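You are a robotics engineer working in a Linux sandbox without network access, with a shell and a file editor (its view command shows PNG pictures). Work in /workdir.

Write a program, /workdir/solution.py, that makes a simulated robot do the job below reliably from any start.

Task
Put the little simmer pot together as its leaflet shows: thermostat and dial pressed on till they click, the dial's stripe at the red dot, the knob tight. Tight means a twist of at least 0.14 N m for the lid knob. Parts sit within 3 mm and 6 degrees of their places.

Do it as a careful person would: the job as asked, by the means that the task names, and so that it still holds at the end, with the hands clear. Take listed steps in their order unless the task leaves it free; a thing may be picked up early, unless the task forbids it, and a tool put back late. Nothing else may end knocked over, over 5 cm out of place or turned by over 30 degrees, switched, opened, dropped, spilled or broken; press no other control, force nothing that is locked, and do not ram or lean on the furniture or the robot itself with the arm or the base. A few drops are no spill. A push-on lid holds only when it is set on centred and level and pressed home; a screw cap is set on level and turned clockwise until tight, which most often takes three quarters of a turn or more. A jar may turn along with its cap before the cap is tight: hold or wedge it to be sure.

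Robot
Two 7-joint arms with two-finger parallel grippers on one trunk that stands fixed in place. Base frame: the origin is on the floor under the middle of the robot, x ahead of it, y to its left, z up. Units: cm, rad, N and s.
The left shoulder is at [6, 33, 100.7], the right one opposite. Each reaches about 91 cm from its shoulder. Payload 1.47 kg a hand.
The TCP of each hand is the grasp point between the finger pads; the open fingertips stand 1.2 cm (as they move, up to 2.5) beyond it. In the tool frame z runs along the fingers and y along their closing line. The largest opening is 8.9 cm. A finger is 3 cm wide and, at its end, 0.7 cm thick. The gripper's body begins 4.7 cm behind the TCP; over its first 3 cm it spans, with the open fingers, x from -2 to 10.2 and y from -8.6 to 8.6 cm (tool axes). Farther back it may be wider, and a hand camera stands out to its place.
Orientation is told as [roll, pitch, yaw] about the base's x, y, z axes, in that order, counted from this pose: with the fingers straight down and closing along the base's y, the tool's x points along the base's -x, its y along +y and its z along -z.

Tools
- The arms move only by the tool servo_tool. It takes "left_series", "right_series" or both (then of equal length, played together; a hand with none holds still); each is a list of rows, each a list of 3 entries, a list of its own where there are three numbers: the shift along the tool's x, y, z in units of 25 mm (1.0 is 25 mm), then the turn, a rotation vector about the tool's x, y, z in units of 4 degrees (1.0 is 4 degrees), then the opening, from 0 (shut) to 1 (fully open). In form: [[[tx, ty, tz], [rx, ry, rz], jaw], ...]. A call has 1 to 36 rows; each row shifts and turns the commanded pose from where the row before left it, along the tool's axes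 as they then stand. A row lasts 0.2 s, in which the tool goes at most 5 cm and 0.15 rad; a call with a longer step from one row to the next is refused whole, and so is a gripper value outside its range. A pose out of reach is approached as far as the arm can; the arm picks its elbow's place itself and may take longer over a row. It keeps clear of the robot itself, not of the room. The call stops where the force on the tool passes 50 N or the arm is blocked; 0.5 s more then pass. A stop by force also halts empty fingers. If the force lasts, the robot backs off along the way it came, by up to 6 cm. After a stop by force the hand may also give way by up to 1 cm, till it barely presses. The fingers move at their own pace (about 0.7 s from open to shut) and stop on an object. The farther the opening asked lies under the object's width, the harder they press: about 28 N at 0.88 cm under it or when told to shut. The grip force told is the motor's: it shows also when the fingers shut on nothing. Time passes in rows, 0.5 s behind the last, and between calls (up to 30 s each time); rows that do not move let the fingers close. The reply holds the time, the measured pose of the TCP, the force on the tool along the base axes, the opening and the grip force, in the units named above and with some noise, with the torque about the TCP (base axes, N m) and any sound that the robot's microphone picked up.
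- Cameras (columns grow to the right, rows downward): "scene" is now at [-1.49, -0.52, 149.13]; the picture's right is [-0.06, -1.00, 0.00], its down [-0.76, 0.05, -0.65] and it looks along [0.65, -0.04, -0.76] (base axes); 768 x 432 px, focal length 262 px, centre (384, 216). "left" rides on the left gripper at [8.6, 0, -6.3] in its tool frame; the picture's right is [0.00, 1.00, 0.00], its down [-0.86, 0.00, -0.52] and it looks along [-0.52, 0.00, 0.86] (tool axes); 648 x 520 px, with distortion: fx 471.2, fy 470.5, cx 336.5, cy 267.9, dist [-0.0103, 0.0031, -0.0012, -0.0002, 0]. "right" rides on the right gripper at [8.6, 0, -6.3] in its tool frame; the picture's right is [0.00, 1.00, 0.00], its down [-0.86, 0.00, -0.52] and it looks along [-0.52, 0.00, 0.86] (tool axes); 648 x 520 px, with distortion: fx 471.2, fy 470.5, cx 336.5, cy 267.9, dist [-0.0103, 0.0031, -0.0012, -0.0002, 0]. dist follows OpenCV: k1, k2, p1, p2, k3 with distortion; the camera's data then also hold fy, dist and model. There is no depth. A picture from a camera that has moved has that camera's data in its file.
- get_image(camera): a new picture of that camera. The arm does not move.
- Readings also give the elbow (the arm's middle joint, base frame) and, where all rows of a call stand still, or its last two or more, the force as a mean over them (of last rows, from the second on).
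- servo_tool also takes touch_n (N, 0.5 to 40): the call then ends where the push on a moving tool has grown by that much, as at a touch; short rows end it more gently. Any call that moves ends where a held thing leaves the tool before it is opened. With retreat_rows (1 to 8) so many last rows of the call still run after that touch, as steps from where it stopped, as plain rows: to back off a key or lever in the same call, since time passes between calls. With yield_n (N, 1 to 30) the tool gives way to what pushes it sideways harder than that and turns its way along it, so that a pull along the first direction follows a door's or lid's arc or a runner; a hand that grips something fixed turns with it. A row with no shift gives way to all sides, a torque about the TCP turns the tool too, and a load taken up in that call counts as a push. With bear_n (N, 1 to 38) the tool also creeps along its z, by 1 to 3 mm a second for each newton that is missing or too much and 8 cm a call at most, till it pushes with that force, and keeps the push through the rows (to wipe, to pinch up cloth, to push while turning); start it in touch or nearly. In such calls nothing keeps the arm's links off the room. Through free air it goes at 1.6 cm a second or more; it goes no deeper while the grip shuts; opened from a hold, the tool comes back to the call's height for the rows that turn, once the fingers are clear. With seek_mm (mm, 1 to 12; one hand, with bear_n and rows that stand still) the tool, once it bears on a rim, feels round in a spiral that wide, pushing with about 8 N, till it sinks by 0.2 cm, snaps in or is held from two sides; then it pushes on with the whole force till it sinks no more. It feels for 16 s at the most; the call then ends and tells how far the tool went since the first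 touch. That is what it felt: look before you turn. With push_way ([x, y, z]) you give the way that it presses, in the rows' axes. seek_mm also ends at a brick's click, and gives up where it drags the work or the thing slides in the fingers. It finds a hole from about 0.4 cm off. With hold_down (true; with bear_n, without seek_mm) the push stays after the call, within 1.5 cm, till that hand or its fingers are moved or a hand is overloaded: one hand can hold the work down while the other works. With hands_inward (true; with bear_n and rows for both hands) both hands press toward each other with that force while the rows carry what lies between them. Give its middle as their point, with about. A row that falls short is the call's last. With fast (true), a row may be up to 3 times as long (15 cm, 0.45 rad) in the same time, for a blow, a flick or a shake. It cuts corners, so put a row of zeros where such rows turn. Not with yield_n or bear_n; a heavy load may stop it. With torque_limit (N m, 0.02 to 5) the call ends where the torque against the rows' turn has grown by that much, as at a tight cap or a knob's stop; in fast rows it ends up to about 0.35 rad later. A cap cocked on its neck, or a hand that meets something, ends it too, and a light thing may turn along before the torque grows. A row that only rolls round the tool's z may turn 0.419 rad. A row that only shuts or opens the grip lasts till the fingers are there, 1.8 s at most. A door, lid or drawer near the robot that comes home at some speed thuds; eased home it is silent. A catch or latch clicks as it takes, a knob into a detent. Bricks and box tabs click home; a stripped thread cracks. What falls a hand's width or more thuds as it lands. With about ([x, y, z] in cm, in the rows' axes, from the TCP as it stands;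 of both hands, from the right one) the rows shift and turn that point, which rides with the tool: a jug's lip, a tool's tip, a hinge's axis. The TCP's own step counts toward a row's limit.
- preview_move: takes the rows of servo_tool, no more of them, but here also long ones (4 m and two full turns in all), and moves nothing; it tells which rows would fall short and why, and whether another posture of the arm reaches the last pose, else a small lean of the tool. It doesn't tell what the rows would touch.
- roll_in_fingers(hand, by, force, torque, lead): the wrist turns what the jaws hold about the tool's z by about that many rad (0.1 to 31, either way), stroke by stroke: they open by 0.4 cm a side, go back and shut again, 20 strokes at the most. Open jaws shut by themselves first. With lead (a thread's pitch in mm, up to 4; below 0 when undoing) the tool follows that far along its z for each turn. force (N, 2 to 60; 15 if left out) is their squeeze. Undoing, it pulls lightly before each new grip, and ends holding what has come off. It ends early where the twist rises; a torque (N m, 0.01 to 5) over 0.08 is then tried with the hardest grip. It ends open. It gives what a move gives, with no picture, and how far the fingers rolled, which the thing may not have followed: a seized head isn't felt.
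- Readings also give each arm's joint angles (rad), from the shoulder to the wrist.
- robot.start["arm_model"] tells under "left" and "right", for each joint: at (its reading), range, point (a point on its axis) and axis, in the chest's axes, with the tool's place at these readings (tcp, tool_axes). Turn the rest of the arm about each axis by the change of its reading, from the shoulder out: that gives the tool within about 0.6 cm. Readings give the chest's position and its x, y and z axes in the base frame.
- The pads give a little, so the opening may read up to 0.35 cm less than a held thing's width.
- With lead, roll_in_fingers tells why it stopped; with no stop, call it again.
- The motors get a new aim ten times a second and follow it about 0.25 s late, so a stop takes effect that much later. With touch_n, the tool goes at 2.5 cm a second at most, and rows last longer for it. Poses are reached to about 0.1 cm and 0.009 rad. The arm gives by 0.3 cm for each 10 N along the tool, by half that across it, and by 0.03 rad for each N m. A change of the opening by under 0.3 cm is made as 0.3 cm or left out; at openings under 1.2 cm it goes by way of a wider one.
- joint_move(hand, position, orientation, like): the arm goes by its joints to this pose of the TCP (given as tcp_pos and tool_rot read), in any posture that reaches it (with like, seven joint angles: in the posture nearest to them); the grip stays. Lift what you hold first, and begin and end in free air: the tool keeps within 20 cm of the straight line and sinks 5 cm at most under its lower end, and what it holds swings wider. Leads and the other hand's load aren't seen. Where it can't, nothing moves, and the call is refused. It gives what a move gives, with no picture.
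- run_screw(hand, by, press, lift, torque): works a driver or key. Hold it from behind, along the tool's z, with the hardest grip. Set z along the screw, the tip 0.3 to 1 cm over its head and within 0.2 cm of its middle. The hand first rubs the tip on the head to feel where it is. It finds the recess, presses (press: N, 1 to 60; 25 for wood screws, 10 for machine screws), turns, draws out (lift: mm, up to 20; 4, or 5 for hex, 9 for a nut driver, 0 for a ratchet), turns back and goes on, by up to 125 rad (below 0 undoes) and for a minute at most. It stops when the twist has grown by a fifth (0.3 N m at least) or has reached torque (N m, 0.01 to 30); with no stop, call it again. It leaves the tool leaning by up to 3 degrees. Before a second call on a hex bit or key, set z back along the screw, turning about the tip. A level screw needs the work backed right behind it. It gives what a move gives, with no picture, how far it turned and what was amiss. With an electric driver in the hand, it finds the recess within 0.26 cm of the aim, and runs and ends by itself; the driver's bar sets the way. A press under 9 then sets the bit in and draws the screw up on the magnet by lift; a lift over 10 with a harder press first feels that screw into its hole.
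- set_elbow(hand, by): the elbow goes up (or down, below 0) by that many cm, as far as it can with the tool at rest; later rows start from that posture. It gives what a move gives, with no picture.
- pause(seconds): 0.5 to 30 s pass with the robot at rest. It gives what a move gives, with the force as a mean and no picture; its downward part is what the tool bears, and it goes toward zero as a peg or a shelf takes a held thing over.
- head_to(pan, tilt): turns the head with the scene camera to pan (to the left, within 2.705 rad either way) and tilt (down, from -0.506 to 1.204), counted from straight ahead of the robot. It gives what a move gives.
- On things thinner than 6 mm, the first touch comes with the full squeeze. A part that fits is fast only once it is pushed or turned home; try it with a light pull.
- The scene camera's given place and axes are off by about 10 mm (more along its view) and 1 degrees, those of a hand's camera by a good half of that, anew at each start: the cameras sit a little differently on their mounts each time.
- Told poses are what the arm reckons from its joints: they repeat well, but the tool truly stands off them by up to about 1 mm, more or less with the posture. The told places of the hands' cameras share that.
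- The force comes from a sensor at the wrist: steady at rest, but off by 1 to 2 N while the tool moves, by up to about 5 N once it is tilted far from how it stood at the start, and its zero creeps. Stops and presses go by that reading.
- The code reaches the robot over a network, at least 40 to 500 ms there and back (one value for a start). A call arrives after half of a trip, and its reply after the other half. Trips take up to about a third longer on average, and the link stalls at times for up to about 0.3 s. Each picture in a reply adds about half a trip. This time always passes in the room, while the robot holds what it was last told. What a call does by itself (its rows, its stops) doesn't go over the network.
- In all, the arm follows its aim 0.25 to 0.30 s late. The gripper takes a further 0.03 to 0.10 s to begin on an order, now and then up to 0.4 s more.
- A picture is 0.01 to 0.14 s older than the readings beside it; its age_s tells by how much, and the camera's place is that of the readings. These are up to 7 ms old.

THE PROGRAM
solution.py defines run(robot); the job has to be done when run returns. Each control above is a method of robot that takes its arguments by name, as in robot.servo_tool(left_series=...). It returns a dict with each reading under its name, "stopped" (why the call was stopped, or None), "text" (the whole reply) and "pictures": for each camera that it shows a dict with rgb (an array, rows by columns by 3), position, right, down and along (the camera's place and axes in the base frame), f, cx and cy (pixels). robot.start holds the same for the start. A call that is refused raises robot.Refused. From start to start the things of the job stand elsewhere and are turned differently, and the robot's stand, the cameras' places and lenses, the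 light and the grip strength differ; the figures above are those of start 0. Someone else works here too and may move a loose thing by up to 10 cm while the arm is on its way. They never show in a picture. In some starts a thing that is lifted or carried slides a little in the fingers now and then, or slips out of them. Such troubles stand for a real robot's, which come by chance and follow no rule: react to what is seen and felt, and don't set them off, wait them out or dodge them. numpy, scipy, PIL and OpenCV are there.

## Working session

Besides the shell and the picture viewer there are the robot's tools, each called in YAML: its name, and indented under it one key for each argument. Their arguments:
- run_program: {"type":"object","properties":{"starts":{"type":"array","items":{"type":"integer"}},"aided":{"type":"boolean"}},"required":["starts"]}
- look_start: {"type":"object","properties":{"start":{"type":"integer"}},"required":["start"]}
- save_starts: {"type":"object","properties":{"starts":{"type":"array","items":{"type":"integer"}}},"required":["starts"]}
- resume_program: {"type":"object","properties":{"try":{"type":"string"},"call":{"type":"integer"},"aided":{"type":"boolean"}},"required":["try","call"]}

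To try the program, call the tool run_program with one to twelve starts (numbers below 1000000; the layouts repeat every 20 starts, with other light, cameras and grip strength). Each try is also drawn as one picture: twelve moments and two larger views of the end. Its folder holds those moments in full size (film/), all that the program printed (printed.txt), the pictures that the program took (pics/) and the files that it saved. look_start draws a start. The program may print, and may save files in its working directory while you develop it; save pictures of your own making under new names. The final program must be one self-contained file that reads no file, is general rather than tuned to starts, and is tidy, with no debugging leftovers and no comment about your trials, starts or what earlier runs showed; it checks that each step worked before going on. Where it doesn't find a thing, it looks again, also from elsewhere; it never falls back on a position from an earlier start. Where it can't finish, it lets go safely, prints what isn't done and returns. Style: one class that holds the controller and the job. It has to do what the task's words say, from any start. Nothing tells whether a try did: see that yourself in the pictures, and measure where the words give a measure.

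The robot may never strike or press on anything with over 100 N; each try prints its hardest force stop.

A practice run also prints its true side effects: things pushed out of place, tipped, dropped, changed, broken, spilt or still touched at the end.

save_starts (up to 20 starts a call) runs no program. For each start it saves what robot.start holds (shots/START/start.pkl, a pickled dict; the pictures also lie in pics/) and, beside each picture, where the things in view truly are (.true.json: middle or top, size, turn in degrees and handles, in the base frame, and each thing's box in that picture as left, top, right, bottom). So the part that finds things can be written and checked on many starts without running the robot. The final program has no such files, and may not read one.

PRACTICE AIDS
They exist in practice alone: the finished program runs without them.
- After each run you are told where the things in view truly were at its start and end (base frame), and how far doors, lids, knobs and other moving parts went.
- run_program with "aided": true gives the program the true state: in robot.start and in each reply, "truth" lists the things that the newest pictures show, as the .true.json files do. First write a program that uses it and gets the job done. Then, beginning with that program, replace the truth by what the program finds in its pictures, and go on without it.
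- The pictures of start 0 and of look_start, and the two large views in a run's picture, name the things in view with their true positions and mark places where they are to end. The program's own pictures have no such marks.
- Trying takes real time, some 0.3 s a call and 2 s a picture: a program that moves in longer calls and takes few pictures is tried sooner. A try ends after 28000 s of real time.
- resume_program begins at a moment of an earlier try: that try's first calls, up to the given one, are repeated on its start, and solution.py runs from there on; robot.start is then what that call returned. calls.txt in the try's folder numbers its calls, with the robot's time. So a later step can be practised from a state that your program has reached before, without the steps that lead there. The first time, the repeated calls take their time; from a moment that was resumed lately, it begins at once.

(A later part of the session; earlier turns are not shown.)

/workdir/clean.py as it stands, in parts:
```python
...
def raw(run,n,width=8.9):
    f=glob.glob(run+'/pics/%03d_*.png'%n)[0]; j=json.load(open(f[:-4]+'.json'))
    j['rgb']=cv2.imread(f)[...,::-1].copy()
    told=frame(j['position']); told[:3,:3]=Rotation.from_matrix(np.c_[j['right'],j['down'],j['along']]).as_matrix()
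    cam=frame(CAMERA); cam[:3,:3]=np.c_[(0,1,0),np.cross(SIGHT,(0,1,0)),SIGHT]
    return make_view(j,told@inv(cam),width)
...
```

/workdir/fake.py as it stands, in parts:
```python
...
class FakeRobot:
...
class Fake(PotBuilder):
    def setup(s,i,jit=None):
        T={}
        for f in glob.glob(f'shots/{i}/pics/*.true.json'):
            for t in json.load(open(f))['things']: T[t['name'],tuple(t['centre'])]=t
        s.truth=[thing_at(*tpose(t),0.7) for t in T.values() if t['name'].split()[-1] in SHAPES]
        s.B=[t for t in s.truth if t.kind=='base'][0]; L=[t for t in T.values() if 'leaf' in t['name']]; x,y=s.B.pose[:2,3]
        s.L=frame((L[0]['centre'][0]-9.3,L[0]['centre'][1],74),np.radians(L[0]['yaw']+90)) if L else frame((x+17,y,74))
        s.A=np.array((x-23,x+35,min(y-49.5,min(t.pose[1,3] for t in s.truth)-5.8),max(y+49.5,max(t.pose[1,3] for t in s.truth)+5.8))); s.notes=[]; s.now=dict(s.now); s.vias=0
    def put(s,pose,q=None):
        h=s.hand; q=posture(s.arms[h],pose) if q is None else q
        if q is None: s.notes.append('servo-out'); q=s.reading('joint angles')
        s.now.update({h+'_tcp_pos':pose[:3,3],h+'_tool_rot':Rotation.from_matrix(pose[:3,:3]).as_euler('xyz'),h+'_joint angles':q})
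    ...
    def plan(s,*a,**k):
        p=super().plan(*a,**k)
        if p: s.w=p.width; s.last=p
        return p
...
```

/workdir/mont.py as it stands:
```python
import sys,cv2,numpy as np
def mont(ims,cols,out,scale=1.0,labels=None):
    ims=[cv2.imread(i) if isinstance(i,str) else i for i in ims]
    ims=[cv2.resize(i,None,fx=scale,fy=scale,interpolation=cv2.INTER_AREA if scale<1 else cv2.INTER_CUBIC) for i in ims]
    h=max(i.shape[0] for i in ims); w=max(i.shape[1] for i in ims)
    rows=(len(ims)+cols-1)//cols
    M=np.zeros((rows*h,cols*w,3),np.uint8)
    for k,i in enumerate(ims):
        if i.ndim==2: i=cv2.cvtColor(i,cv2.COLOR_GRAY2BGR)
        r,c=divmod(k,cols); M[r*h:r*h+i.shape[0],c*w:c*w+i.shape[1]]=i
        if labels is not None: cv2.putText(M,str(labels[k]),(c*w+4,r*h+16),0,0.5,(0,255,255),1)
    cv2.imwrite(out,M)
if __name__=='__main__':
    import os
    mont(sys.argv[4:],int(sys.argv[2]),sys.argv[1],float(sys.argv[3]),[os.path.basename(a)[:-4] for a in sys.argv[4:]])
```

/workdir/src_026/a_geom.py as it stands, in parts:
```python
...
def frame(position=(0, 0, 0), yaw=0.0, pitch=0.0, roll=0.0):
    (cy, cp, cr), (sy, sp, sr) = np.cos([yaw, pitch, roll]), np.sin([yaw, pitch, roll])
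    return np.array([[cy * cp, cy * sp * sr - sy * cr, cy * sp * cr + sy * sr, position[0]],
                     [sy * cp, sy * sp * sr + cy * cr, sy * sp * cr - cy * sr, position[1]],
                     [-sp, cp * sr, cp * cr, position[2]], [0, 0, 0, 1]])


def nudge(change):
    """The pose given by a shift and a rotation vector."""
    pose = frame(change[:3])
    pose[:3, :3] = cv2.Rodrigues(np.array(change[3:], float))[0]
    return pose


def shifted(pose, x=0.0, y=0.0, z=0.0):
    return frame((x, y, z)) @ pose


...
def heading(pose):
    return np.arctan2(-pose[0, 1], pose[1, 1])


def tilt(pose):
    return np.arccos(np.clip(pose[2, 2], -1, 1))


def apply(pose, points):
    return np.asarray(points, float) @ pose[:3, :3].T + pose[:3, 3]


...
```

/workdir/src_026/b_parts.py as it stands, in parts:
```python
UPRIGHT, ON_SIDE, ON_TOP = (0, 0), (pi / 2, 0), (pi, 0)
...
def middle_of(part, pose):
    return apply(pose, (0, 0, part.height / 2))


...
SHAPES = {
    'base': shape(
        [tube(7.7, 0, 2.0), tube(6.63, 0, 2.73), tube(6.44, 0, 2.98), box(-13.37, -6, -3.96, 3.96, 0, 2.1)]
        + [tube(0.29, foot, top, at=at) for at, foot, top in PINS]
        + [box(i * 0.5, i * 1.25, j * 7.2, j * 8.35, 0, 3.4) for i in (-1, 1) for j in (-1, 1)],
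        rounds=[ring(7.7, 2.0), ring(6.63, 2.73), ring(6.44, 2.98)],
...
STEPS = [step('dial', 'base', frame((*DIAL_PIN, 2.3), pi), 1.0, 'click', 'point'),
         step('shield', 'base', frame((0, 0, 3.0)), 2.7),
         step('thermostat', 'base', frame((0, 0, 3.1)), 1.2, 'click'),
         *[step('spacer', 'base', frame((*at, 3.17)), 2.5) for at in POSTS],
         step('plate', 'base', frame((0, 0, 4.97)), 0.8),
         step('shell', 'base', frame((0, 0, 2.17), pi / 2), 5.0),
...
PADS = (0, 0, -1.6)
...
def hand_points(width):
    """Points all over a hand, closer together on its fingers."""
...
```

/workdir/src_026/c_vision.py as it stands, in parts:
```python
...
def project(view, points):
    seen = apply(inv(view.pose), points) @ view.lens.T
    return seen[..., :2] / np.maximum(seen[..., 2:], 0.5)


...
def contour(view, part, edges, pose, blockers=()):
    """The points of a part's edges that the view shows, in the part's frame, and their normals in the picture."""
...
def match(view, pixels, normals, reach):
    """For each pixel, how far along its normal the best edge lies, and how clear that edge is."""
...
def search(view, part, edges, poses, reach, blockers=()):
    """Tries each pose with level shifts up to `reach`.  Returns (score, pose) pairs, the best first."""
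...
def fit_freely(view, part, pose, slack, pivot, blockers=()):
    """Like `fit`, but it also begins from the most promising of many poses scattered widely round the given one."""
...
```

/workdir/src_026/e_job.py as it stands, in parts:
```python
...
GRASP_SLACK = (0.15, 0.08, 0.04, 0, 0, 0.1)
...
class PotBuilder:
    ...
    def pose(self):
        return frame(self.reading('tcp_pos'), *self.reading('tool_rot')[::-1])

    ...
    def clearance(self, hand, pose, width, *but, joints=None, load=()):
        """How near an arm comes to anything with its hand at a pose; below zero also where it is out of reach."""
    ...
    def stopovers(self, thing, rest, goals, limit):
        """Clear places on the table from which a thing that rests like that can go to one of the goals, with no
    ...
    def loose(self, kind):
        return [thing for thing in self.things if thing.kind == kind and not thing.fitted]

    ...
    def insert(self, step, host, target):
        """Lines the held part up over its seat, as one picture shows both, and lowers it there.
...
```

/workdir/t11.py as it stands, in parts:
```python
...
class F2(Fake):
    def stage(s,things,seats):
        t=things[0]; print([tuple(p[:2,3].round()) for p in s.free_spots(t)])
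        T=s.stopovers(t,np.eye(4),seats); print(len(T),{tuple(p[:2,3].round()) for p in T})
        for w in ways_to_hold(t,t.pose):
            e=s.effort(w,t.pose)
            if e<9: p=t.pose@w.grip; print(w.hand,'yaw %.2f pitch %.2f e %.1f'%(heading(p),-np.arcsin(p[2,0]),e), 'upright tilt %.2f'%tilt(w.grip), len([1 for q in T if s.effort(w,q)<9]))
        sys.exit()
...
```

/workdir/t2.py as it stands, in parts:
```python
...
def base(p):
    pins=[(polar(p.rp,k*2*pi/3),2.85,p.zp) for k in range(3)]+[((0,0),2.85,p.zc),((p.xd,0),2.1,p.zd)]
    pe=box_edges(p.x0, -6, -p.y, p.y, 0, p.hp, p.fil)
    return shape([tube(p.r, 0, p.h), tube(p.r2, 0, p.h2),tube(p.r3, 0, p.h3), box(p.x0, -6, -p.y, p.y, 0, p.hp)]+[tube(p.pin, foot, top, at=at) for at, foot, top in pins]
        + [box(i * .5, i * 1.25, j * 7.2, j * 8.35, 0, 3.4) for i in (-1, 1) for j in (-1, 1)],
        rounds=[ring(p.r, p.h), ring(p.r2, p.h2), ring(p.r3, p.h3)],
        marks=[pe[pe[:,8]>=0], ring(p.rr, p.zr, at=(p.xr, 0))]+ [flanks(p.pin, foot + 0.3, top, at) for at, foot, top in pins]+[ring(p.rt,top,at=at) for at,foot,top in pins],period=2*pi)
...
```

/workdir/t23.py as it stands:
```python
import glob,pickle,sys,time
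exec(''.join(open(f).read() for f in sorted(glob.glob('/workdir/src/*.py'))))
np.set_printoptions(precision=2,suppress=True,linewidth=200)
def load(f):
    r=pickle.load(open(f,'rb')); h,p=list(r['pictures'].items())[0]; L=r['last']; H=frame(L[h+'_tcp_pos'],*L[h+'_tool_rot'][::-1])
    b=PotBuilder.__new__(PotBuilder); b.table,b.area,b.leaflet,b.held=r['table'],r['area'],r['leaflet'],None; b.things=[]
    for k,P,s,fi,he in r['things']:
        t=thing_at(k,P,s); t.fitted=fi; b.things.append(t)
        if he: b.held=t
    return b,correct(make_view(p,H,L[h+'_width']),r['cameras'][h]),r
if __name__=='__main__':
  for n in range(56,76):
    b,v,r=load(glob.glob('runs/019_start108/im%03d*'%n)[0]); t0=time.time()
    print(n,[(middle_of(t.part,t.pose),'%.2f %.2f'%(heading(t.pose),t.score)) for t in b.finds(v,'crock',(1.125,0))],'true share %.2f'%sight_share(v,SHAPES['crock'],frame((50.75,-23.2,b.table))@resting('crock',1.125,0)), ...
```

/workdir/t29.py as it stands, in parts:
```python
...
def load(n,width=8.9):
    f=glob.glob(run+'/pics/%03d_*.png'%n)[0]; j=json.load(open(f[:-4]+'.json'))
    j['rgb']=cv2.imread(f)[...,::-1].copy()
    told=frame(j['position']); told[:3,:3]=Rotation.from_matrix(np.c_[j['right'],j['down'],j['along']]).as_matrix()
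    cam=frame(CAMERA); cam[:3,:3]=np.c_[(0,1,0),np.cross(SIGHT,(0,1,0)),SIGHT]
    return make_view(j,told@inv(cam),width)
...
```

View /workdir/v/a.png

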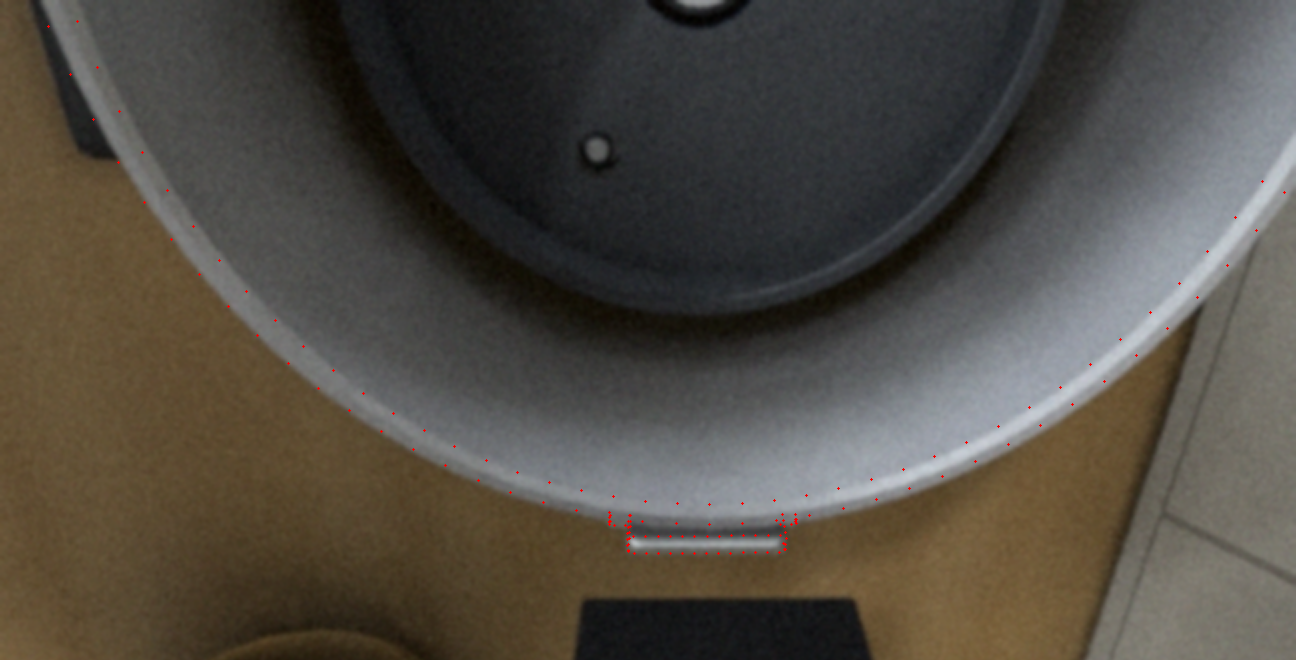

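```bash
cd /workdir && cat > t32.py <<'EOF'
import glob,re,collections
st=collections.defaultdict(list)
for f in sorted(glob.glob('runs/019_*/printed.txt')+glob.glob('runs/021_*/printed.txt')+glob.glob('runs/023_*/printed.txt')):
    L=open(f).read().splitlines(); kind=None; rubs=0; holds=[]
    for l in L:
        m=re.search(r'hold (\w+) ([\d.]+) w ([\d.]+) \[(.*?)\]',l)
        if m: kind=m[1]; holds.append([float(x) for x in m[4].split()])
        if ' rub ' in l: rubs+=1
        if ' inspect ' in l and kind:
            st[kind].append((f.split('/')[1][-3:],rubs,holds)); kind=None; rubs=0; holds=[]
for k,v in st.items(): print(k,len(v),sorted(collections.Counter(r for _,r,_ in v).items()))
print(' '.join('%s:%d(%.2f,%.2f)'%(s,r,sum(h[0] for h in H),sum(h[2] for h in H)) for s,r,H in st['handle']))
EOF
python3 t32.py
```

```text
dial 28 [(0, 9), (1, 6), (2, 9), (3, 1), (4, 2), (5, 1)]
shield 28 [(0, 28)]
thermostat 28 [(0, 8), (1, 12), (2, 2), (3, 1), (6, 4), (8, 1)]
spacer 84 [(0, 70), (1, 12), (2, 1), (5, 1)]
plate 28 [(0, 27), (8, 1)]
shell 28 [(0, 15), (1, 6), (2, 1), (3, 2), (4, 2), (8, 2)]
handle 59 [(0, 41), (1, 9), (2, 2), (3, 2), (4, 1), (5, 2), (6, 1), (7, 1)]
crock 31 [(0, 29), (8, 1), (16, 1)]
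lid 26 [(0, 25), (24, 1)]
knob 26 [(0, 24), (1, 2)]
100:0(0.07,-0.06) 100:0(0.19,-0.06) 101:0(0.09,-0.32) 102:0(-0.02,0.02) 102:0(0.03,0.03) 103:3(0.17,-0.27) 103:0(-0.11,-0.02) 103:0(-0.12,0.02) 103:0(-0.02,0.00) 103:1(0.07,-0.09) 103:0(0.04,-0.15) 104:0(-0.13,0.00) 104:1(0.01,-0.05) 105:0(0.00,-0.01) 105:0(0.09,-0.14) 106:1(-0.02,-0.07) 106:0(0.19,-0.21) 107:0(-0.02,-0.17) 107:0(-0.09,-0.03) 108:0(0.10,-0.08) 108:4(0.12,-0.24) 109:0(0.04,-0.09) 109:1(-0.02,-0.34) 110:0(0.11,-0.13) 110:0(0.06,-0.02) 111:3(0.14,-0.26) 111:7(0.05,-0.14) 112:0(0.07,-0.26) 112:0(0.08,-0.26) 114:0(0.09,0.00) 114:0(0.02,-0.05) 115:1(0.10,-0.20) 115:0(0.16,-0.09) 117:1(0.02,-0.02) 117:0(-0.14,-0.04) 118:0(0.02,-0.07) 118:0(-0.12,-0.04) 119:1(-0.10,0.05) 119:6(0.07,-0.06) 113:0(0.11,-0.08) 113:1(0.05,-0.11) 116:0(0.01,0.03) 116:5(0.06,-0.15) 120:0(-0.03,0.04) 120:0(-0.03,0.03) 121:0(0.28,-0.26) 121:0(-0.07,-0.01) 122:0(0.07,-0.09) 122:0(0.07,-0.21) 123:0(0.11,-0.07) 123:0(0.11,-0.03) 124:0(0.08,-0.09) 124:1(0.12,-0.21) 125:0(-0.06,0.06) 125:2(0.10,-0.10) 126:5(0.11,-0.06) 126:2(0.02,0.11) 127:0(0.06,-0.05) 127:0(-0.05,0.00)
```

```bash
cd /workdir && cat full.py; for d in runs/01[4-8]_*; do n=$(ls $d/im*.pkl 2>/dev/null | wc -l); [ $n -gt 40 ] && echo -n "$(basename $d):$n "; done; echo; python3 - <<'EOF'
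import pickle,glob
for r in ('015','016','017','018'):
    fs=sorted(glob.glob('/workdir/runs/%s_*/im050*.pkl'%r))
    if not fs: continue
    import sys; sys.path.insert(0,'/workdir')
    d=pickle.load(open(fs[0],'rb')); print(r,list(d),[ (t['name'],t['centre'],t['foot_top_z']) for t in (d['truth'] or [])][:2])
EOF
grep -h "handle\|host shell" runs/017_start46/printed.txt | cut -c1-150 | head -14
```

```text
from t23 import *
class FakeRobot:
    Refused=Exception
def full(run,n):
    f=glob.glob(f'runs/{run}/im{n:03d}_*')[0]; b0,v,r=load(f); S=pickle.load(open('shots/%d/start.pkl'%(int(run.split('start')[1])%20),'rb'))
    R=FakeRobot(); R.start=S; b=PotBuilder(R); b.__dict__.update(b0.__dict__); b.now=r['last']; b.hand=list(r['pictures'])[0]; b.parked=True
    b.base=b.fitted('base'); b.cameras=r['cameras']; return b,v,r
014_start14:77 014_start2:96 014_start8:45 015_start13:84 015_start8:68 016_start13:78 016_start17:81 016_start3:86 016_start8:66 017_start45:51 017_start46:70 017_start51:47 017_start59:68 018_start41:96 018_start45:75 018_start51:42 018_start64:175 018_start72:44 018_start74:81 
015 ['pictures', 'truth', 'last', 'camera', 'things', 'hold', 'area', 'leaflet', 'table', 'cameras', 'call'] [('simmer pot base', [67.0, 1.4, 76.8], [74.0, 79.6]), ('gold heat shield', [69.9, 1.7, 77.7], [77.0, 78.5])]
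016 ['pictures', 'truth', 'last', 'camera', 'things', 'hold', 'area', 'leaflet', 'table', 'cameras', 'call'] [('simmer pot base', [66.6, 1.0, 76.8], [74.0, 79.6]), ('gold heat shield', [69.5, 1.2, 77.7], [77.0, 78.5])]
017 ['pictures', 'truth', 'last', 'camera', 'things', 'hold', 'area', 'leaflet', 'table', 'cameras', 'call'] [('simmer pot base', [42.7, 1.2, 76.8], [74.0, 79.6]), ('gold heat shield', [45.5, 1.3, 81.6], [80.8, 82.4])]
018 ['pictures', 'truth', 'last', 'camera', 'things', 'hold', 'area', 'leaflet', 'table', 'cameras', 'call'] [('simmer pot base', [63.2, 1.0, 76.8], [74.0, 79.6]), ('gold heat shield', [66.0, 1.0, 77.7], [77.0, 78.5])]
[28 t53] base(64,0)0.75 lid(70,-36)0.92 crock(67,-19)0.88 spacer(48,21)0.86 spacer(52,21)0.86 spacer(57,16)0.84 thermostat(53,13)L0.84 handle(46,-14)0
[268 t508] plan handle ('left', 'cost 2.1', 'at', array([ 45.93, -14.28]), 's0.80', 'yaw 1.68>1.64 tilt 0.00>0.00', 'err [-0.17  0.02  0.06] 0.3') 0.6
[270 t512] plan handle ('left', 'cost 2.0', 'at', array([ 46.05, -14.35]), 's0.86', 'yaw 1.67>1.64 tilt 0.00>0.00', 'err [-0.05 -0.05  0.06] -0.4') 0.
[278 t528] im 49 hold handle 0.6467121614679656 w 4.25 [ 0.06  0.   -0.05 -0.81  0.49 -0.81] err [ 0.05 -0.    0.01] -1.2
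[283 t535] im 50 hold handle 0.7072932169400774 w 4.25 [-0.   -0.01 -0.03  0.2   0.04 -0.01] err [0.03 0.01 0.02] -1.0
[283 t535] im 50 host shell 0.49985345597215564 [-0.05  0.05 -0.02  0.    0.   -0.3 ] err [-0.02 -0.09  0.01] -0.2
[287 t543] lowered handle touch rel base [ 0.09  8.94  9.86 -0.14  0.08 89.14] F [ 0.2 -0.2  0.4] w 4.22
[292 t548] im 51 host shell 0.7589688963482916 [ 0.03 -0.04 -0.05  0.    0.   -0.13] err [-0.09 -0.05 -0.04] -0.3
[292 t548] im 51 inspect handle OK 0.7820103760623655 [0.   0.03 0.04] [-1.65  2.68 -0.9 ] err [ 0.03 -0.1   0.1 ] -1.2
[292 t548] plan handle None 0.3s
[292 t548] plan handle ('right', 'cost 2.3', 'at', array([ 54.26, -17.62]), 's0.82', 'yaw -0.07>-1.05 tilt 0.00>0.00', 'err [-0.04 -0.12  0.06] -0.2')
[295 t562] plan handle ('right', 'cost 1.7', 'at', array([ 54.32, -17.44]), 's0.72', 'yaw -0.06>-1.05 tilt 0.00>0.00', 'err [0.02 0.06 0.06] 0.4') 3.6
[303 t580] im 53 hold handle 0.6097895455595225 w 3.63 [ 0.19 -0.01  0.01 -0.   -0.17  0.78] err [ 0.11 -0.06  0.07] 1.1
[307 t595] lowered handle touch rel base [ -13.28  -16.94   -0.     -0.01    0.4  -154.32] F [ 0.  -0.1  0.3] w 3.63
```

```bash
cd /workdir && cat t23.py | head -20; cat > t33.py <<'EOF'
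import glob,re,numpy as np
rows=[]
for f in sorted(glob.glob('runs/019_*/printed.txt')+glob.glob('runs/021_*/printed.txt')+glob.glob('runs/023_*/printed.txt')):
    ims=[];low=[];rubs=[]
    for l in open(f).read().splitlines():
        if m:=re.search(r'im (\d+) hold handle ([\d.]+) w ([\d.]+) \[(.*?)\]',l): ims.append(int(m[1]))
        if m:=re.search(r'lowered handle \w+ rel base \[(.*?)\]',l):
            p=[float(x) for x in m[1].split()]
            if p[2]<5: ims=[];low=[];rubs=[]
            else: low.append(p)
        if ims and (m:=re.search(r'rub ([\d.]+) dz (\S+) \[(.*?)\]',l)): rubs.append((float(m[1]),float(m[2])))
        if ' inspect handle' in l and ims:
            rows.append((f.split('/')[1],ims,low,rubs)); ims=[];low=[];rubs=[]
import pickle; pickle.dump(rows,open('hrows.pkl','wb'))
for r,ims,low,rubs in rows:
    if rubs: print(r[-3:],ims,'z',[p[2] for p in low],'out %.2f side %.2f'%(abs(low[-1][1])-abs(low[0][1]),low[-1][0]-low[0][0]),[d for _,d in rubs])
EOF
python3 t33.py
```

```text
import glob,pickle,sys,time
exec(''.join(open(f).read() for f in sorted(glob.glob('/workdir/src/*.py'))))
np.set_printoptions(precision=2,suppress=True,linewidth=200)
def load(f):
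    r=pickle.load(open(f,'rb')); h,p=list(r['pictures'].items())[0]; L=r['last']; H=frame(L[h+'_tcp_pos'],*L[h+'_tool_rot'][::-1])
    b=PotBuilder.__new__(PotBuilder); b.table,b.area,b.leaflet,b.held=r['table'],r['area'],r['leaflet'],None; b.things=[]
    for k,P,s,fi,he in r['things']:
        t=thing_at(k,P,s); t.fitted=fi; b.things.append(t)
        if he: b.held=t
    return b,correct(make_view(p,H,L[h+'_width']),r['cameras'][h]),r
if __name__=='__main__':
  for n in range(56,76):
    b,v,r=load(glob.glob('runs/019_start108/im%03d*'%n)[0]); t0=time.time()
    print(n,[(middle_of(t.part,t.pose),'%.2f %.2f'%(heading(t.pose),t.score)) for t in b.finds(v,'crock',(1.125,0))],'true share %.2f'%sight_share(v,SHAPES['crock'],frame((50.75,-23.2,b.table))@resting('crock',1.125,0)),'%.1fs'%(time.time()-t0))
103 [51, 52] z [11.21, 9.63] out -0.02 side -0.09 [0.05, -0.21, -0.22]
103 [62, 63] z [11.38, 9.75] out -0.04 side 0.06 [-0.38]
104 [59, 60] z [11.42, 9.85] out 0.06 side -0.12 [-0.6]
106 [49, 50] z [11.45, 9.82] out -0.01 side -0.17 [-0.27]
108 [51, 52] z [11.22, 9.65] out -0.03 side -0.01 [0.0, 0.02, 0.07, -0.35]
109 [57, 58] z [10.23] out 0.00 side 0.00 [-0.04]
111 [51, 52] z [11.5, 9.94] out 0.02 side -0.10 [0.0, -0.16, -0.34]
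111 [55, 56] z [11.39, 9.78] out 0.08 side -0.20 [0.11, -0.08, 0.08, -0.11, 0.14, -0.28, -0.32]
115 [53, 54] z [11.24, 9.7] out 0.04 side -0.02 [-0.36]
117 [55, 56] z [11.51, 9.88] out -0.08 side -0.07 [-0.89]
119 [51, 52] z [11.5, 9.93] out -0.03 side -0.06 [-0.54]
119 [55, 56] z [11.44, 9.82] out 0.05 side 0.07 [0.0, -0.02, 0.07, -0.07, 0.07, -0.6]
113 [56, 57] z [11.28, 9.78] out -0.14 side -0.14 [-0.48]
116 [59, 60] z [11.38, 9.79] out 0.07 side -0.07 [0.05, -0.04, 0.02, -0.07, -0.33]
124 [56, 57] z [11.13, 9.68] out 0.02 side -0.01 [-0.4]
125 [57, 58] z [11.47, 9.86] out 0.08 side -0.03 [-0.15, -0.69]
126 [49, 50] z [11.41, 9.83] out -0.03 side -0.17 [0.02, 0.0, -0.02, 0.06, -0.36]
126 [55, 56] z [11.59, 10.0] out -0.04 side 0.00 [-0.04, -1.01]
```

```bash
cd /workdir && cat fuzz.py; cat ed.py
```

```text
# offline planner fuzz: one part of a layout is moved by up to 10 cm; plans only the parts near it
import sys
ARGS=sys.argv[1:]; sys.argv=sys.argv[:1]
exec(open('/workdir/fake.py').read())
class Quick(Fake):
    def survey(s):
        s.base=s.B; s.B.fitted=True; s.things=s.truth; s.area=s.A; s.leaflet=s.L; s.parked=True; s.hand='right'; s.put(frame((33,-31,114),pi)); s.hand='left'; s.put(frame((33,31,114),pi))
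    def screw(s,st): pass
    def click(s,st): pass
    def search_for(s,*a): pass
    def recover(s): raise KeyError
    def place(s,st):
        if not any(any(t is u for u in s.hard) for t in s.loose(st.kind)):
            t=s.loose(st.kind)[0]; h=s.fitted(st.host); t.pose=h.pose@st.seat; t.fitted=True; t.level=h.level+st.seat[2,3]; return
        super().place(st)
for seed in range(int(ARGS[0]),int(ARGS[1])):
    g=np.random.default_rng(seed); i=seed%20; t0=time.time(); b=Quick(FakeRobot(pickle.load(open(f'shots/{i}/start.pkl','rb')))); b.setup(i)
    b.A[2:]=b.B.pose[1,3]+np.array((-49.6,50)); b.A[2]=min(b.A[2],min(t.pose[1,3]-t.part.radius for t in b.truth)-1); L=[t for t in b.truth if t.kind!='base']
    for _ in range(9999):
        t=L[g.integers(len(L))]; P=shifted(t.pose,*polar(g.uniform(4,10),g.uniform(0,7))); m=middle_of(t.part,P); R=t.part.radius
        gaps=[distance(u.part.solids*[1,1,1,1,1,0,0]+[0,0,0,0,0,-9,19] if tilt(u.pose)<1 else np.array([tube(1.6,-9,9)]),apply(inv(u.pose),[m]))[0]-R for u in b.truth if u is not t]
        inside=any(apart(u.pose,P)<u.part.radius for u in b.truth if u is not t)
        edge=min(m[0]-R-b.A[0],m[1]-R-b.A[2],b.A[3]-m[1]-R); leaf=distance(LEAFLET[:1],apply(inv(b.L),[m]))[0]-R+1.2
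        if min(gaps)>0.4 and not inside and edge>1.5 and leaf>0.5 and min(min(gaps),edge-2,leaf-2)<2.5: break
    t.pose=P; b.hard=[u for u in L if apart(u.pose,P)<t.part.radius+u.part.radius+8]
    try: b.build(); r='ok'
    except KeyError: r='FAIL'
    print(seed,r,t.kind,m[:2].round(1),'gap %.1f edge %.1f leaf %.1f'%(min(gaps),edge,leaf),'%.0fs'%(time.time()-t0),' | '.join(b.notes) if r!='ok' else len(b.notes),flush=True)
def sub(f,a,b,n=1):
    s=open(f).read(); assert s.count(a)>=1,(f,a); open(f,'w').write(s.replace(a,b,n))
def cut(f,a,b,new):
    s=open(f).read(); i=s.index(a); j=s.index(b,i); open(f,'w').write(s[:i]+new+s[j:])
J='src/e_job.py'; V='src/c_vision.py'; P='src/b_parts.py'; A='src/d_arm.py'; G='src/a_geom.py'
```

```bash
cd /workdir && cat fake.py; cat > t34.py <<'EOF'
import sys
sys.argv=sys.argv[:1]
exec(open('/workdir/fake.py').read())
b=Fake(FakeRobot(pickle.load(open('shots/16/start.pkl','rb')))); b.setup(16)
b.base=b.B; b.B.fitted=True; b.things=b.truth; b.area=b.A; b.leaflet=b.L; b.parked=True; b.hand='right'; b.put(frame((33,-31,114),pi))
d=b.loose('dial')[0]; d.pose=frame((38.4,-22.2,74),np.radians(101-90))
seat=b.base.pose@STEPS[0].seat
for b.setbacks in (0,1,3,5,7):
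    t0=time.time(); w=b.plan([d],[seat]); p=w.start@w.grip
    print(w.hand,'yaw %.2f tilt %.2f cost %.1f'%(heading(p),np.arcsin(-p[2,0]),w.cost),[round(float(b.clearance(w.hand,shifted(p,z=z),4.1,d)),2) for z in range(0,11)],'%.1fs'%(time.time()-t0))
print(len(hand_points(4.1)))
EOF
./py t34.py
```

```text
import sys,json,glob,pickle,time
exec(''.join(open(f).read() for f in sorted(glob.glob('/workdir/src/*.py')))+open('/workdir/hook.py').read())
class FakeRobot:
    class Refused(Exception): pass
    def __init__(s,start): s.start=start
class Fake(PotBuilder):
    def setup(s,i,jit=None):
        T={}
        for f in glob.glob(f'shots/{i}/pics/*.true.json'):
            for t in json.load(open(f))['things']: T[t['name'],tuple(t['centre'])]=t
        s.truth=[thing_at(*tpose(t),0.7) for t in T.values() if t['name'].split()[-1] in SHAPES]
        s.B=[t for t in s.truth if t.kind=='base'][0]; L=[t for t in T.values() if 'leaf' in t['name']]; x,y=s.B.pose[:2,3]
        s.L=frame((L[0]['centre'][0]-9.3,L[0]['centre'][1],74),np.radians(L[0]['yaw']+90)) if L else frame((x+17,y,74))
        s.A=np.array((x-23,x+35,min(y-49.5,min(t.pose[1,3] for t in s.truth)-5.8),max(y+49.5,max(t.pose[1,3] for t in s.truth)+5.8))); s.notes=[]; s.now=dict(s.now); s.vias=0
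    def put(s,pose,q=None):
        h=s.hand; q=posture(s.arms[h],pose) if q is None else q
        if q is None: s.notes.append('servo-out'); q=s.reading('joint angles')
        s.now.update({h+'_tcp_pos':pose[:3,3],h+'_tool_rot':Rotation.from_matrix(pose[:3,:3]).as_euler('xyz'),h+'_joint angles':q})
    def call(s,control,**a):
        if control=='joint_move': s.put(frame(a['position'],*a['orientation'][::-1]),np.array(a['like'])); s.vias+=1
        s.now[s.hand+'_width']=s.jaws[s.hand] or s.w
    def servo(s,legs,**o): s.put(legs[-1][0]); s.now[s.hand+'_width']=s.jaws[s.hand] or s.w
    def look(s): return Record(hand=s.pose())
    def observe(s,*a): pass
    def measure_hold(s,*a): return 1
    def inspect(s,step,thing): return thing.pose,True
    def press(s,f): pass
    def find_pot(s): pass
    def click(s,t): s.sounds=['snap']; super().click(t)
    def turn_knob(s,knob,stroke,hold): s.travel(shifted(stroke[0],z=5)); s.put(shifted(stroke[-2],z=4))
    def feel_in(s,seat): s.put(seat@inv(s.hold)); return True
    def centre(s,*a): pass
    def plan_screwing(s,*a):
        t0=time.time(); p=super().plan_screwing(*a); s.notes.append('SCREW holder %s yaw %.2f tilt %.2f q %s; n%d tilt %.2f %.1fs'%(p[0],heading(p[1]),tilt(p[1]),posture(s.arms[p[0]],p[1]),len(p[3]),tilt(p[3][0]),time.time()-t0)); return p
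    def measure_host(s,v,h): return 1
    def plan(s,*a,**k):
        p=super().plan(*a,**k)
        if p: s.w=p.width; s.last=p
        return p
    def travel(s,g):
        n=s.vias; super().travel(g)
        if s.vias-n>1: s.notes.append('via')
    def lower(s,goal,slow,touch): s.put(goal); return slow==2.0
    def release(s):
        p=s.last; s.notes.append('%s:%s%.2f%s c%.1f'%(s.held.kind[:5],s.hand[0],tilt(p.thing.pose@p.grip),'>%.2f'%tilt(p.target@p.grip) if tilt(p.thing.pose)>1 else '',p.cost)); super().release()
    def survey(s):
        s.use('right'); s.travel(frame((52,-2,112),-pi/2,0.45))
        s.base=s.B; s.B.fitted=True; s.things=[s.B]; x,y,_=s.B.pose[:3,3]
        s.area, s.leaflet = np.array((x - 25, x + 35, y - 47.5, y + 47.5)), frame((x + 10, y, s.table))
        for hand,side in SIDES.items():
            s.use(hand); point=apply(s.B.pose,(-1,0,3)); az=bearing(s.arms[hand],point)
            W=[(point,span,az+side*turn,pitch) for turn,pitch,span in [(0.6, 0, 27), (2.2, 0.1, 30), (3.6, 0.5, 24), (5.4, 0, 24)]]+[(np.array((x-3,y+side*aside,74)),47,side*pi/2,pitch) for aside,pitch in ((10,.4),(37,.2))]
            for k,w in enumerate(W):
                s.look_at(*w); d=inv(aimed_at(*w))@s.pose()
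                if norm(d[:3,3])>5 or norm(turn_of(d))>0.35: s.notes.append('look%s%d(%.0f,%.1f)'%(hand[0],k,norm(d[:3,3]),norm(turn_of(d))))
        s.things=s.truth; s.area=s.A; s.leaflet=s.L
for i in map(int,sys.argv[1:]):
    t0=time.time(); b=Fake(FakeRobot(pickle.load(open(f'shots/{i}/start.pkl','rb')))); b.setup(i)
    try: b.build()
    except Setback as e: print('SETBACK',e)
    print(i,'%.0fs'%(time.time()-t0),' | '.join(b.notes),flush=True)Traceback (most recent call last):
  File "/workdir/t34.py", line 9, in <module>
    t0=time.time(); w=b.plan([d],[seat]); p=w.start@w.grip
                                            ^^^^^^^
AttributeError: 'NoneType' object has no attribute 'start'
```

```bash
cd /workdir && cat > t34.py <<'EOF'
import sys
sys.argv=sys.argv[:1]
exec(open('/workdir/fake.py').read())
from clean import raw
for n in (77,80,101,121,140,159,176,194): 
    h=raw('runs/028_start2016',n).hand; print(n,'yaw %.2f pitch %.2f'%(heading(h),np.arcsin(-h[2,0])),end='; ')
print()
b=Fake(FakeRobot(pickle.load(open('shots/16/start.pkl','rb')))); b.setup(16)
b.base=b.B; b.B.fitted=True; b.things=b.truth; b.area=b.A; b.leaflet=b.L; b.parked=True; b.hand='right'; b.put(frame((33,-31,114),pi))
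d=b.loose('dial')[0]; d.pose=frame((38.4,-22.2,74),np.radians(101-90))
seat=b.base.pose@STEPS[0].seat
def show(w,t0):
    p=w.start@w.grip
    print(w.hand,'yaw %.2f tilt %.2f cost %.1f'%(heading(p),np.arcsin(-p[2,0]),w.cost),[round(float(b.clearance(w.hand,shifted(p,z=z),4.1,d)),2) for z in range(0,11)],'%.1fs'%(time.time()-t0))
for b.setbacks in (0,3,7):
    t0=time.time(); w=b.plan([d],[seat]) or b.plan([d],b.stopovers(d,UPRIGHT,[seat],2.3))
    if w: show(w,t0)
print(len(hand_points(4.1)))
EOF
./py t34.py
```

```text
77 yaw -1.82 pitch 0.60; 80 yaw -2.11 pitch 0.60; 101 yaw -1.90 pitch 0.60; 121 yaw -1.90 pitch 0.60; 140 yaw -1.89 pitch 0.60; 159 yaw -1.87 pitch 0.60; 176 yaw -1.89 pitch 0.60; 194 yaw -2.16 pitch 0.60; 
right yaw -1.90 tilt 0.60 cost 7.0 [0.39, 0.22, -0.16, -0.16, -0.17, -0.19, -0.1, 0.06, 0.77, 1.77, 2.15] 6.5s
right yaw -1.90 tilt 0.60 cost 7.2 [0.39, 0.22, -0.16, -0.16, -0.17, -0.19, -0.1, 0.06, 0.77, 1.77, 2.15] 7.0s
right yaw -2.16 tilt 0.60 cost 7.6 [0.89, 0.38, 0.12, 0.12, -0.16, -0.15, -0.1, 0.34, 1.05, 0.97, 0.86] 7.2s
1237
```

```bash
cd /workdir
cat > t35.py <<'EOF'
# scale-nuisance experiment on grasp + insertion pictures of dev runs
from t23 import *
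import re
def swell(part,s):
    m=frame(middle_of(part,np.eye(4))); return m@np.diag([1+s,1+s,1+s,1])@inv(m)
def fit7(view,part,pose,slack,pivot,sig):
    slack=np.r_[slack,sig]; change=np.zeros(7)
    def plain(a): return pivot@nudge((a*slack)[:6])@inv(pivot)@pose
    def posed(a): return plain(a)@swell(part,a[6]*slack[6])
    for reach in (6,4,2.5,2.5,1.5):
        points,normals=contour(view,part,part.edges,posed(change))
        def across(a): return (project(view,apply(posed(a),points))*normals).sum(1)
        offsets,clear=match(view,project(view,apply(posed(change),points)),normals,reach)
        here=across(change); slopes=np.array([across(change+s)-here for s in 0.01*np.eye(7)]).T/0.01
        step,miss=np.zeros(7),offsets
        for scale in (reach,reach/2,reach/3,reach/3):
            w=slopes.T*clear/(1+(miss/scale)**2)**2/2; pull=np.diag(1/(1+(change+step)**2))
            step=np.linalg.solve(w@slopes+pull,w@offsets-pull@change); miss=offsets-slopes@step
        change=change+step; score=np.mean(clear*np.exp(-(miss/1.3)**2))
    return plain(change),score,change[6]*sig
if __name__=='__main__':
  import collections; out=collections.defaultdict(list)
  for run in sorted(glob.glob('runs/019_*')+glob.glob('runs/021_*')+glob.glob('runs/023_*')):
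    L=re.findall(r'im (\d+) hold (\w+)',open(run+'/printed.txt').read())
    for (n,k),(n2,k2) in zip(L,L[1:]):
        if k!=k2 or int(n2)!=int(n)+1 or k not in sys.argv[1:]: continue
        b,v,r=load(glob.glob(run+'/im%03d_*'%int(n))[0]); b2,v2,r2=load(glob.glob(run+'/im%03d_*'%int(n2))[0]); part=SHAPES[k]; h0=r['hold']
        if tilt(v.hand@h0)>0.2 or (v.hand@h0)[2,3]>b.table+0.3: continue
        piv=lambda v: frame(apply(v.hand,PADS),heading(v.hand))
        p,s=fit_freely(v,part,v.hand@h0,GRASP_SLACK,piv(v)); h1=inv(v.hand)@p
        p2,s2=fit_freely(v2,part,v2.hand@h1,part.play,piv(v2)); h2=inv(v2.hand)@p2
        # new: restart the old optimum along the ray at the prior's height
        eye=v.pose[:3,3]; m=middle_of(part,p); t=((middle_of(part,v.hand@h0)-m)[2])/(eye-m)[2]
        q,c,sc=fit7(v,part,shifted(p,*(eye-m)*t),GRASP_SLACK,piv(v),0.03); g1=inv(v.hand)@q
        q2,c2,sc2=fit7(v2,part,v2.hand@g1,part.play,piv(v2),0.03); g2=inv(v2.hand)@q2
        d=lambda a: (inv(frame(yaw=heading(v.hand)))@(v.hand@a-v.hand@h0))[[0,2],3]
        out[k].append(np.r_[d(h1),d(h2),d(g1),d(g2),sc*100,sc2*100,s2,c2])
  for k,a in out.items():
    a=np.array(a); print(k,len(a),'old grasp xz, old insert xz, new grasp xz, new insert xz, scale%, scores'); print(' median',np.median(a,0)); print(' std   ',a.std(0)); print(' old-new x at insert',np.percentile(a[:,2]-a[:,6],(0,10,50,90,100)),'z',np.percentile(a[:,3]-a[:,7],(0,10,50,90,100)))
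EOF
time ./py t35.py handle dial thermostat spacer knob
```

```text
dial 28 old grasp xz, old insert xz, new grasp xz, new insert xz, scale%, scores
 median [ 0.05 -0.08  0.06 -0.13 -0.03 -0.   -0.04 -0.01 -1.62 -1.05  0.58  0.57]
 std    [0.08 0.12 0.08 0.16 0.06 0.   0.06 0.07 1.4  1.52 0.05 0.11]
 old-new x at insert [-0.07 -0.01  0.08  0.3   0.34] z [-0.45 -0.32 -0.1   0.03  0.24]
thermostat 28 old grasp xz, old insert xz, new grasp xz, new insert xz, scale%, scores
 median [-0.01  0.01 -0.01  0.01 -0.    0.   -0.    0.    0.31 -0.01  0.75  0.76]
 std    [0.04 0.06 0.05 0.07 0.05 0.   0.05 0.03 0.89 0.93 0.05 0.05]
 old-new x at insert [-0.15 -0.04 -0.    0.05  0.25] z [-0.27 -0.06  0.    0.04  0.15]
spacer 84 old grasp xz, old insert xz, new grasp xz, new insert xz, scale%, scores
 median [ 0.   -0.    0.01 -0.   -0.   -0.    0.    0.01 -0.25 -0.39  0.57  0.58]
 std    [0.05 0.05 0.05 0.07 0.05 0.   0.05 0.05 0.75 1.29 0.05 0.06]
 old-new x at insert [-0.08 -0.01  0.01  0.03  0.29] z [-0.3  -0.03 -0.01  0.01  0.28]
handle 56 old grasp xz, old insert xz, new grasp xz, new insert xz, scale%, scores
 median [ 0.06 -0.06  0.07 -0.09  0.   -0.    0.   -0.01 -0.95 -0.53  0.71  0.71]
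 std    [0.08 0.08 0.08 0.11 0.06 0.   0.06 0.05 1.05 1.66 0.08 0.12]
 old-new x at insert [-0.13 -0.05  0.06  0.19  0.32] z [-0.43 -0.24 -0.07  0.05  0.11]
knob 26 old grasp xz, old insert xz, new grasp xz, new insert xz, scale%, scores
 median [ 0.07 -0.09  0.06 -0.15 -0.02 -0.   -0.02 -0.01 -1.15 -1.35  0.69  0.69]
 std    [0.07 0.11 0.08 0.11 0.09 0.   0.09 0.04 1.42 1.45 0.06 0.06]
 old-new x at insert [-0.07 -0.03  0.09  0.28  0.45] z [-0.35 -0.25 -0.12  0.04  0.09]
real	0m52.624s
user	0m53.323s
sys	0m1.208s
```

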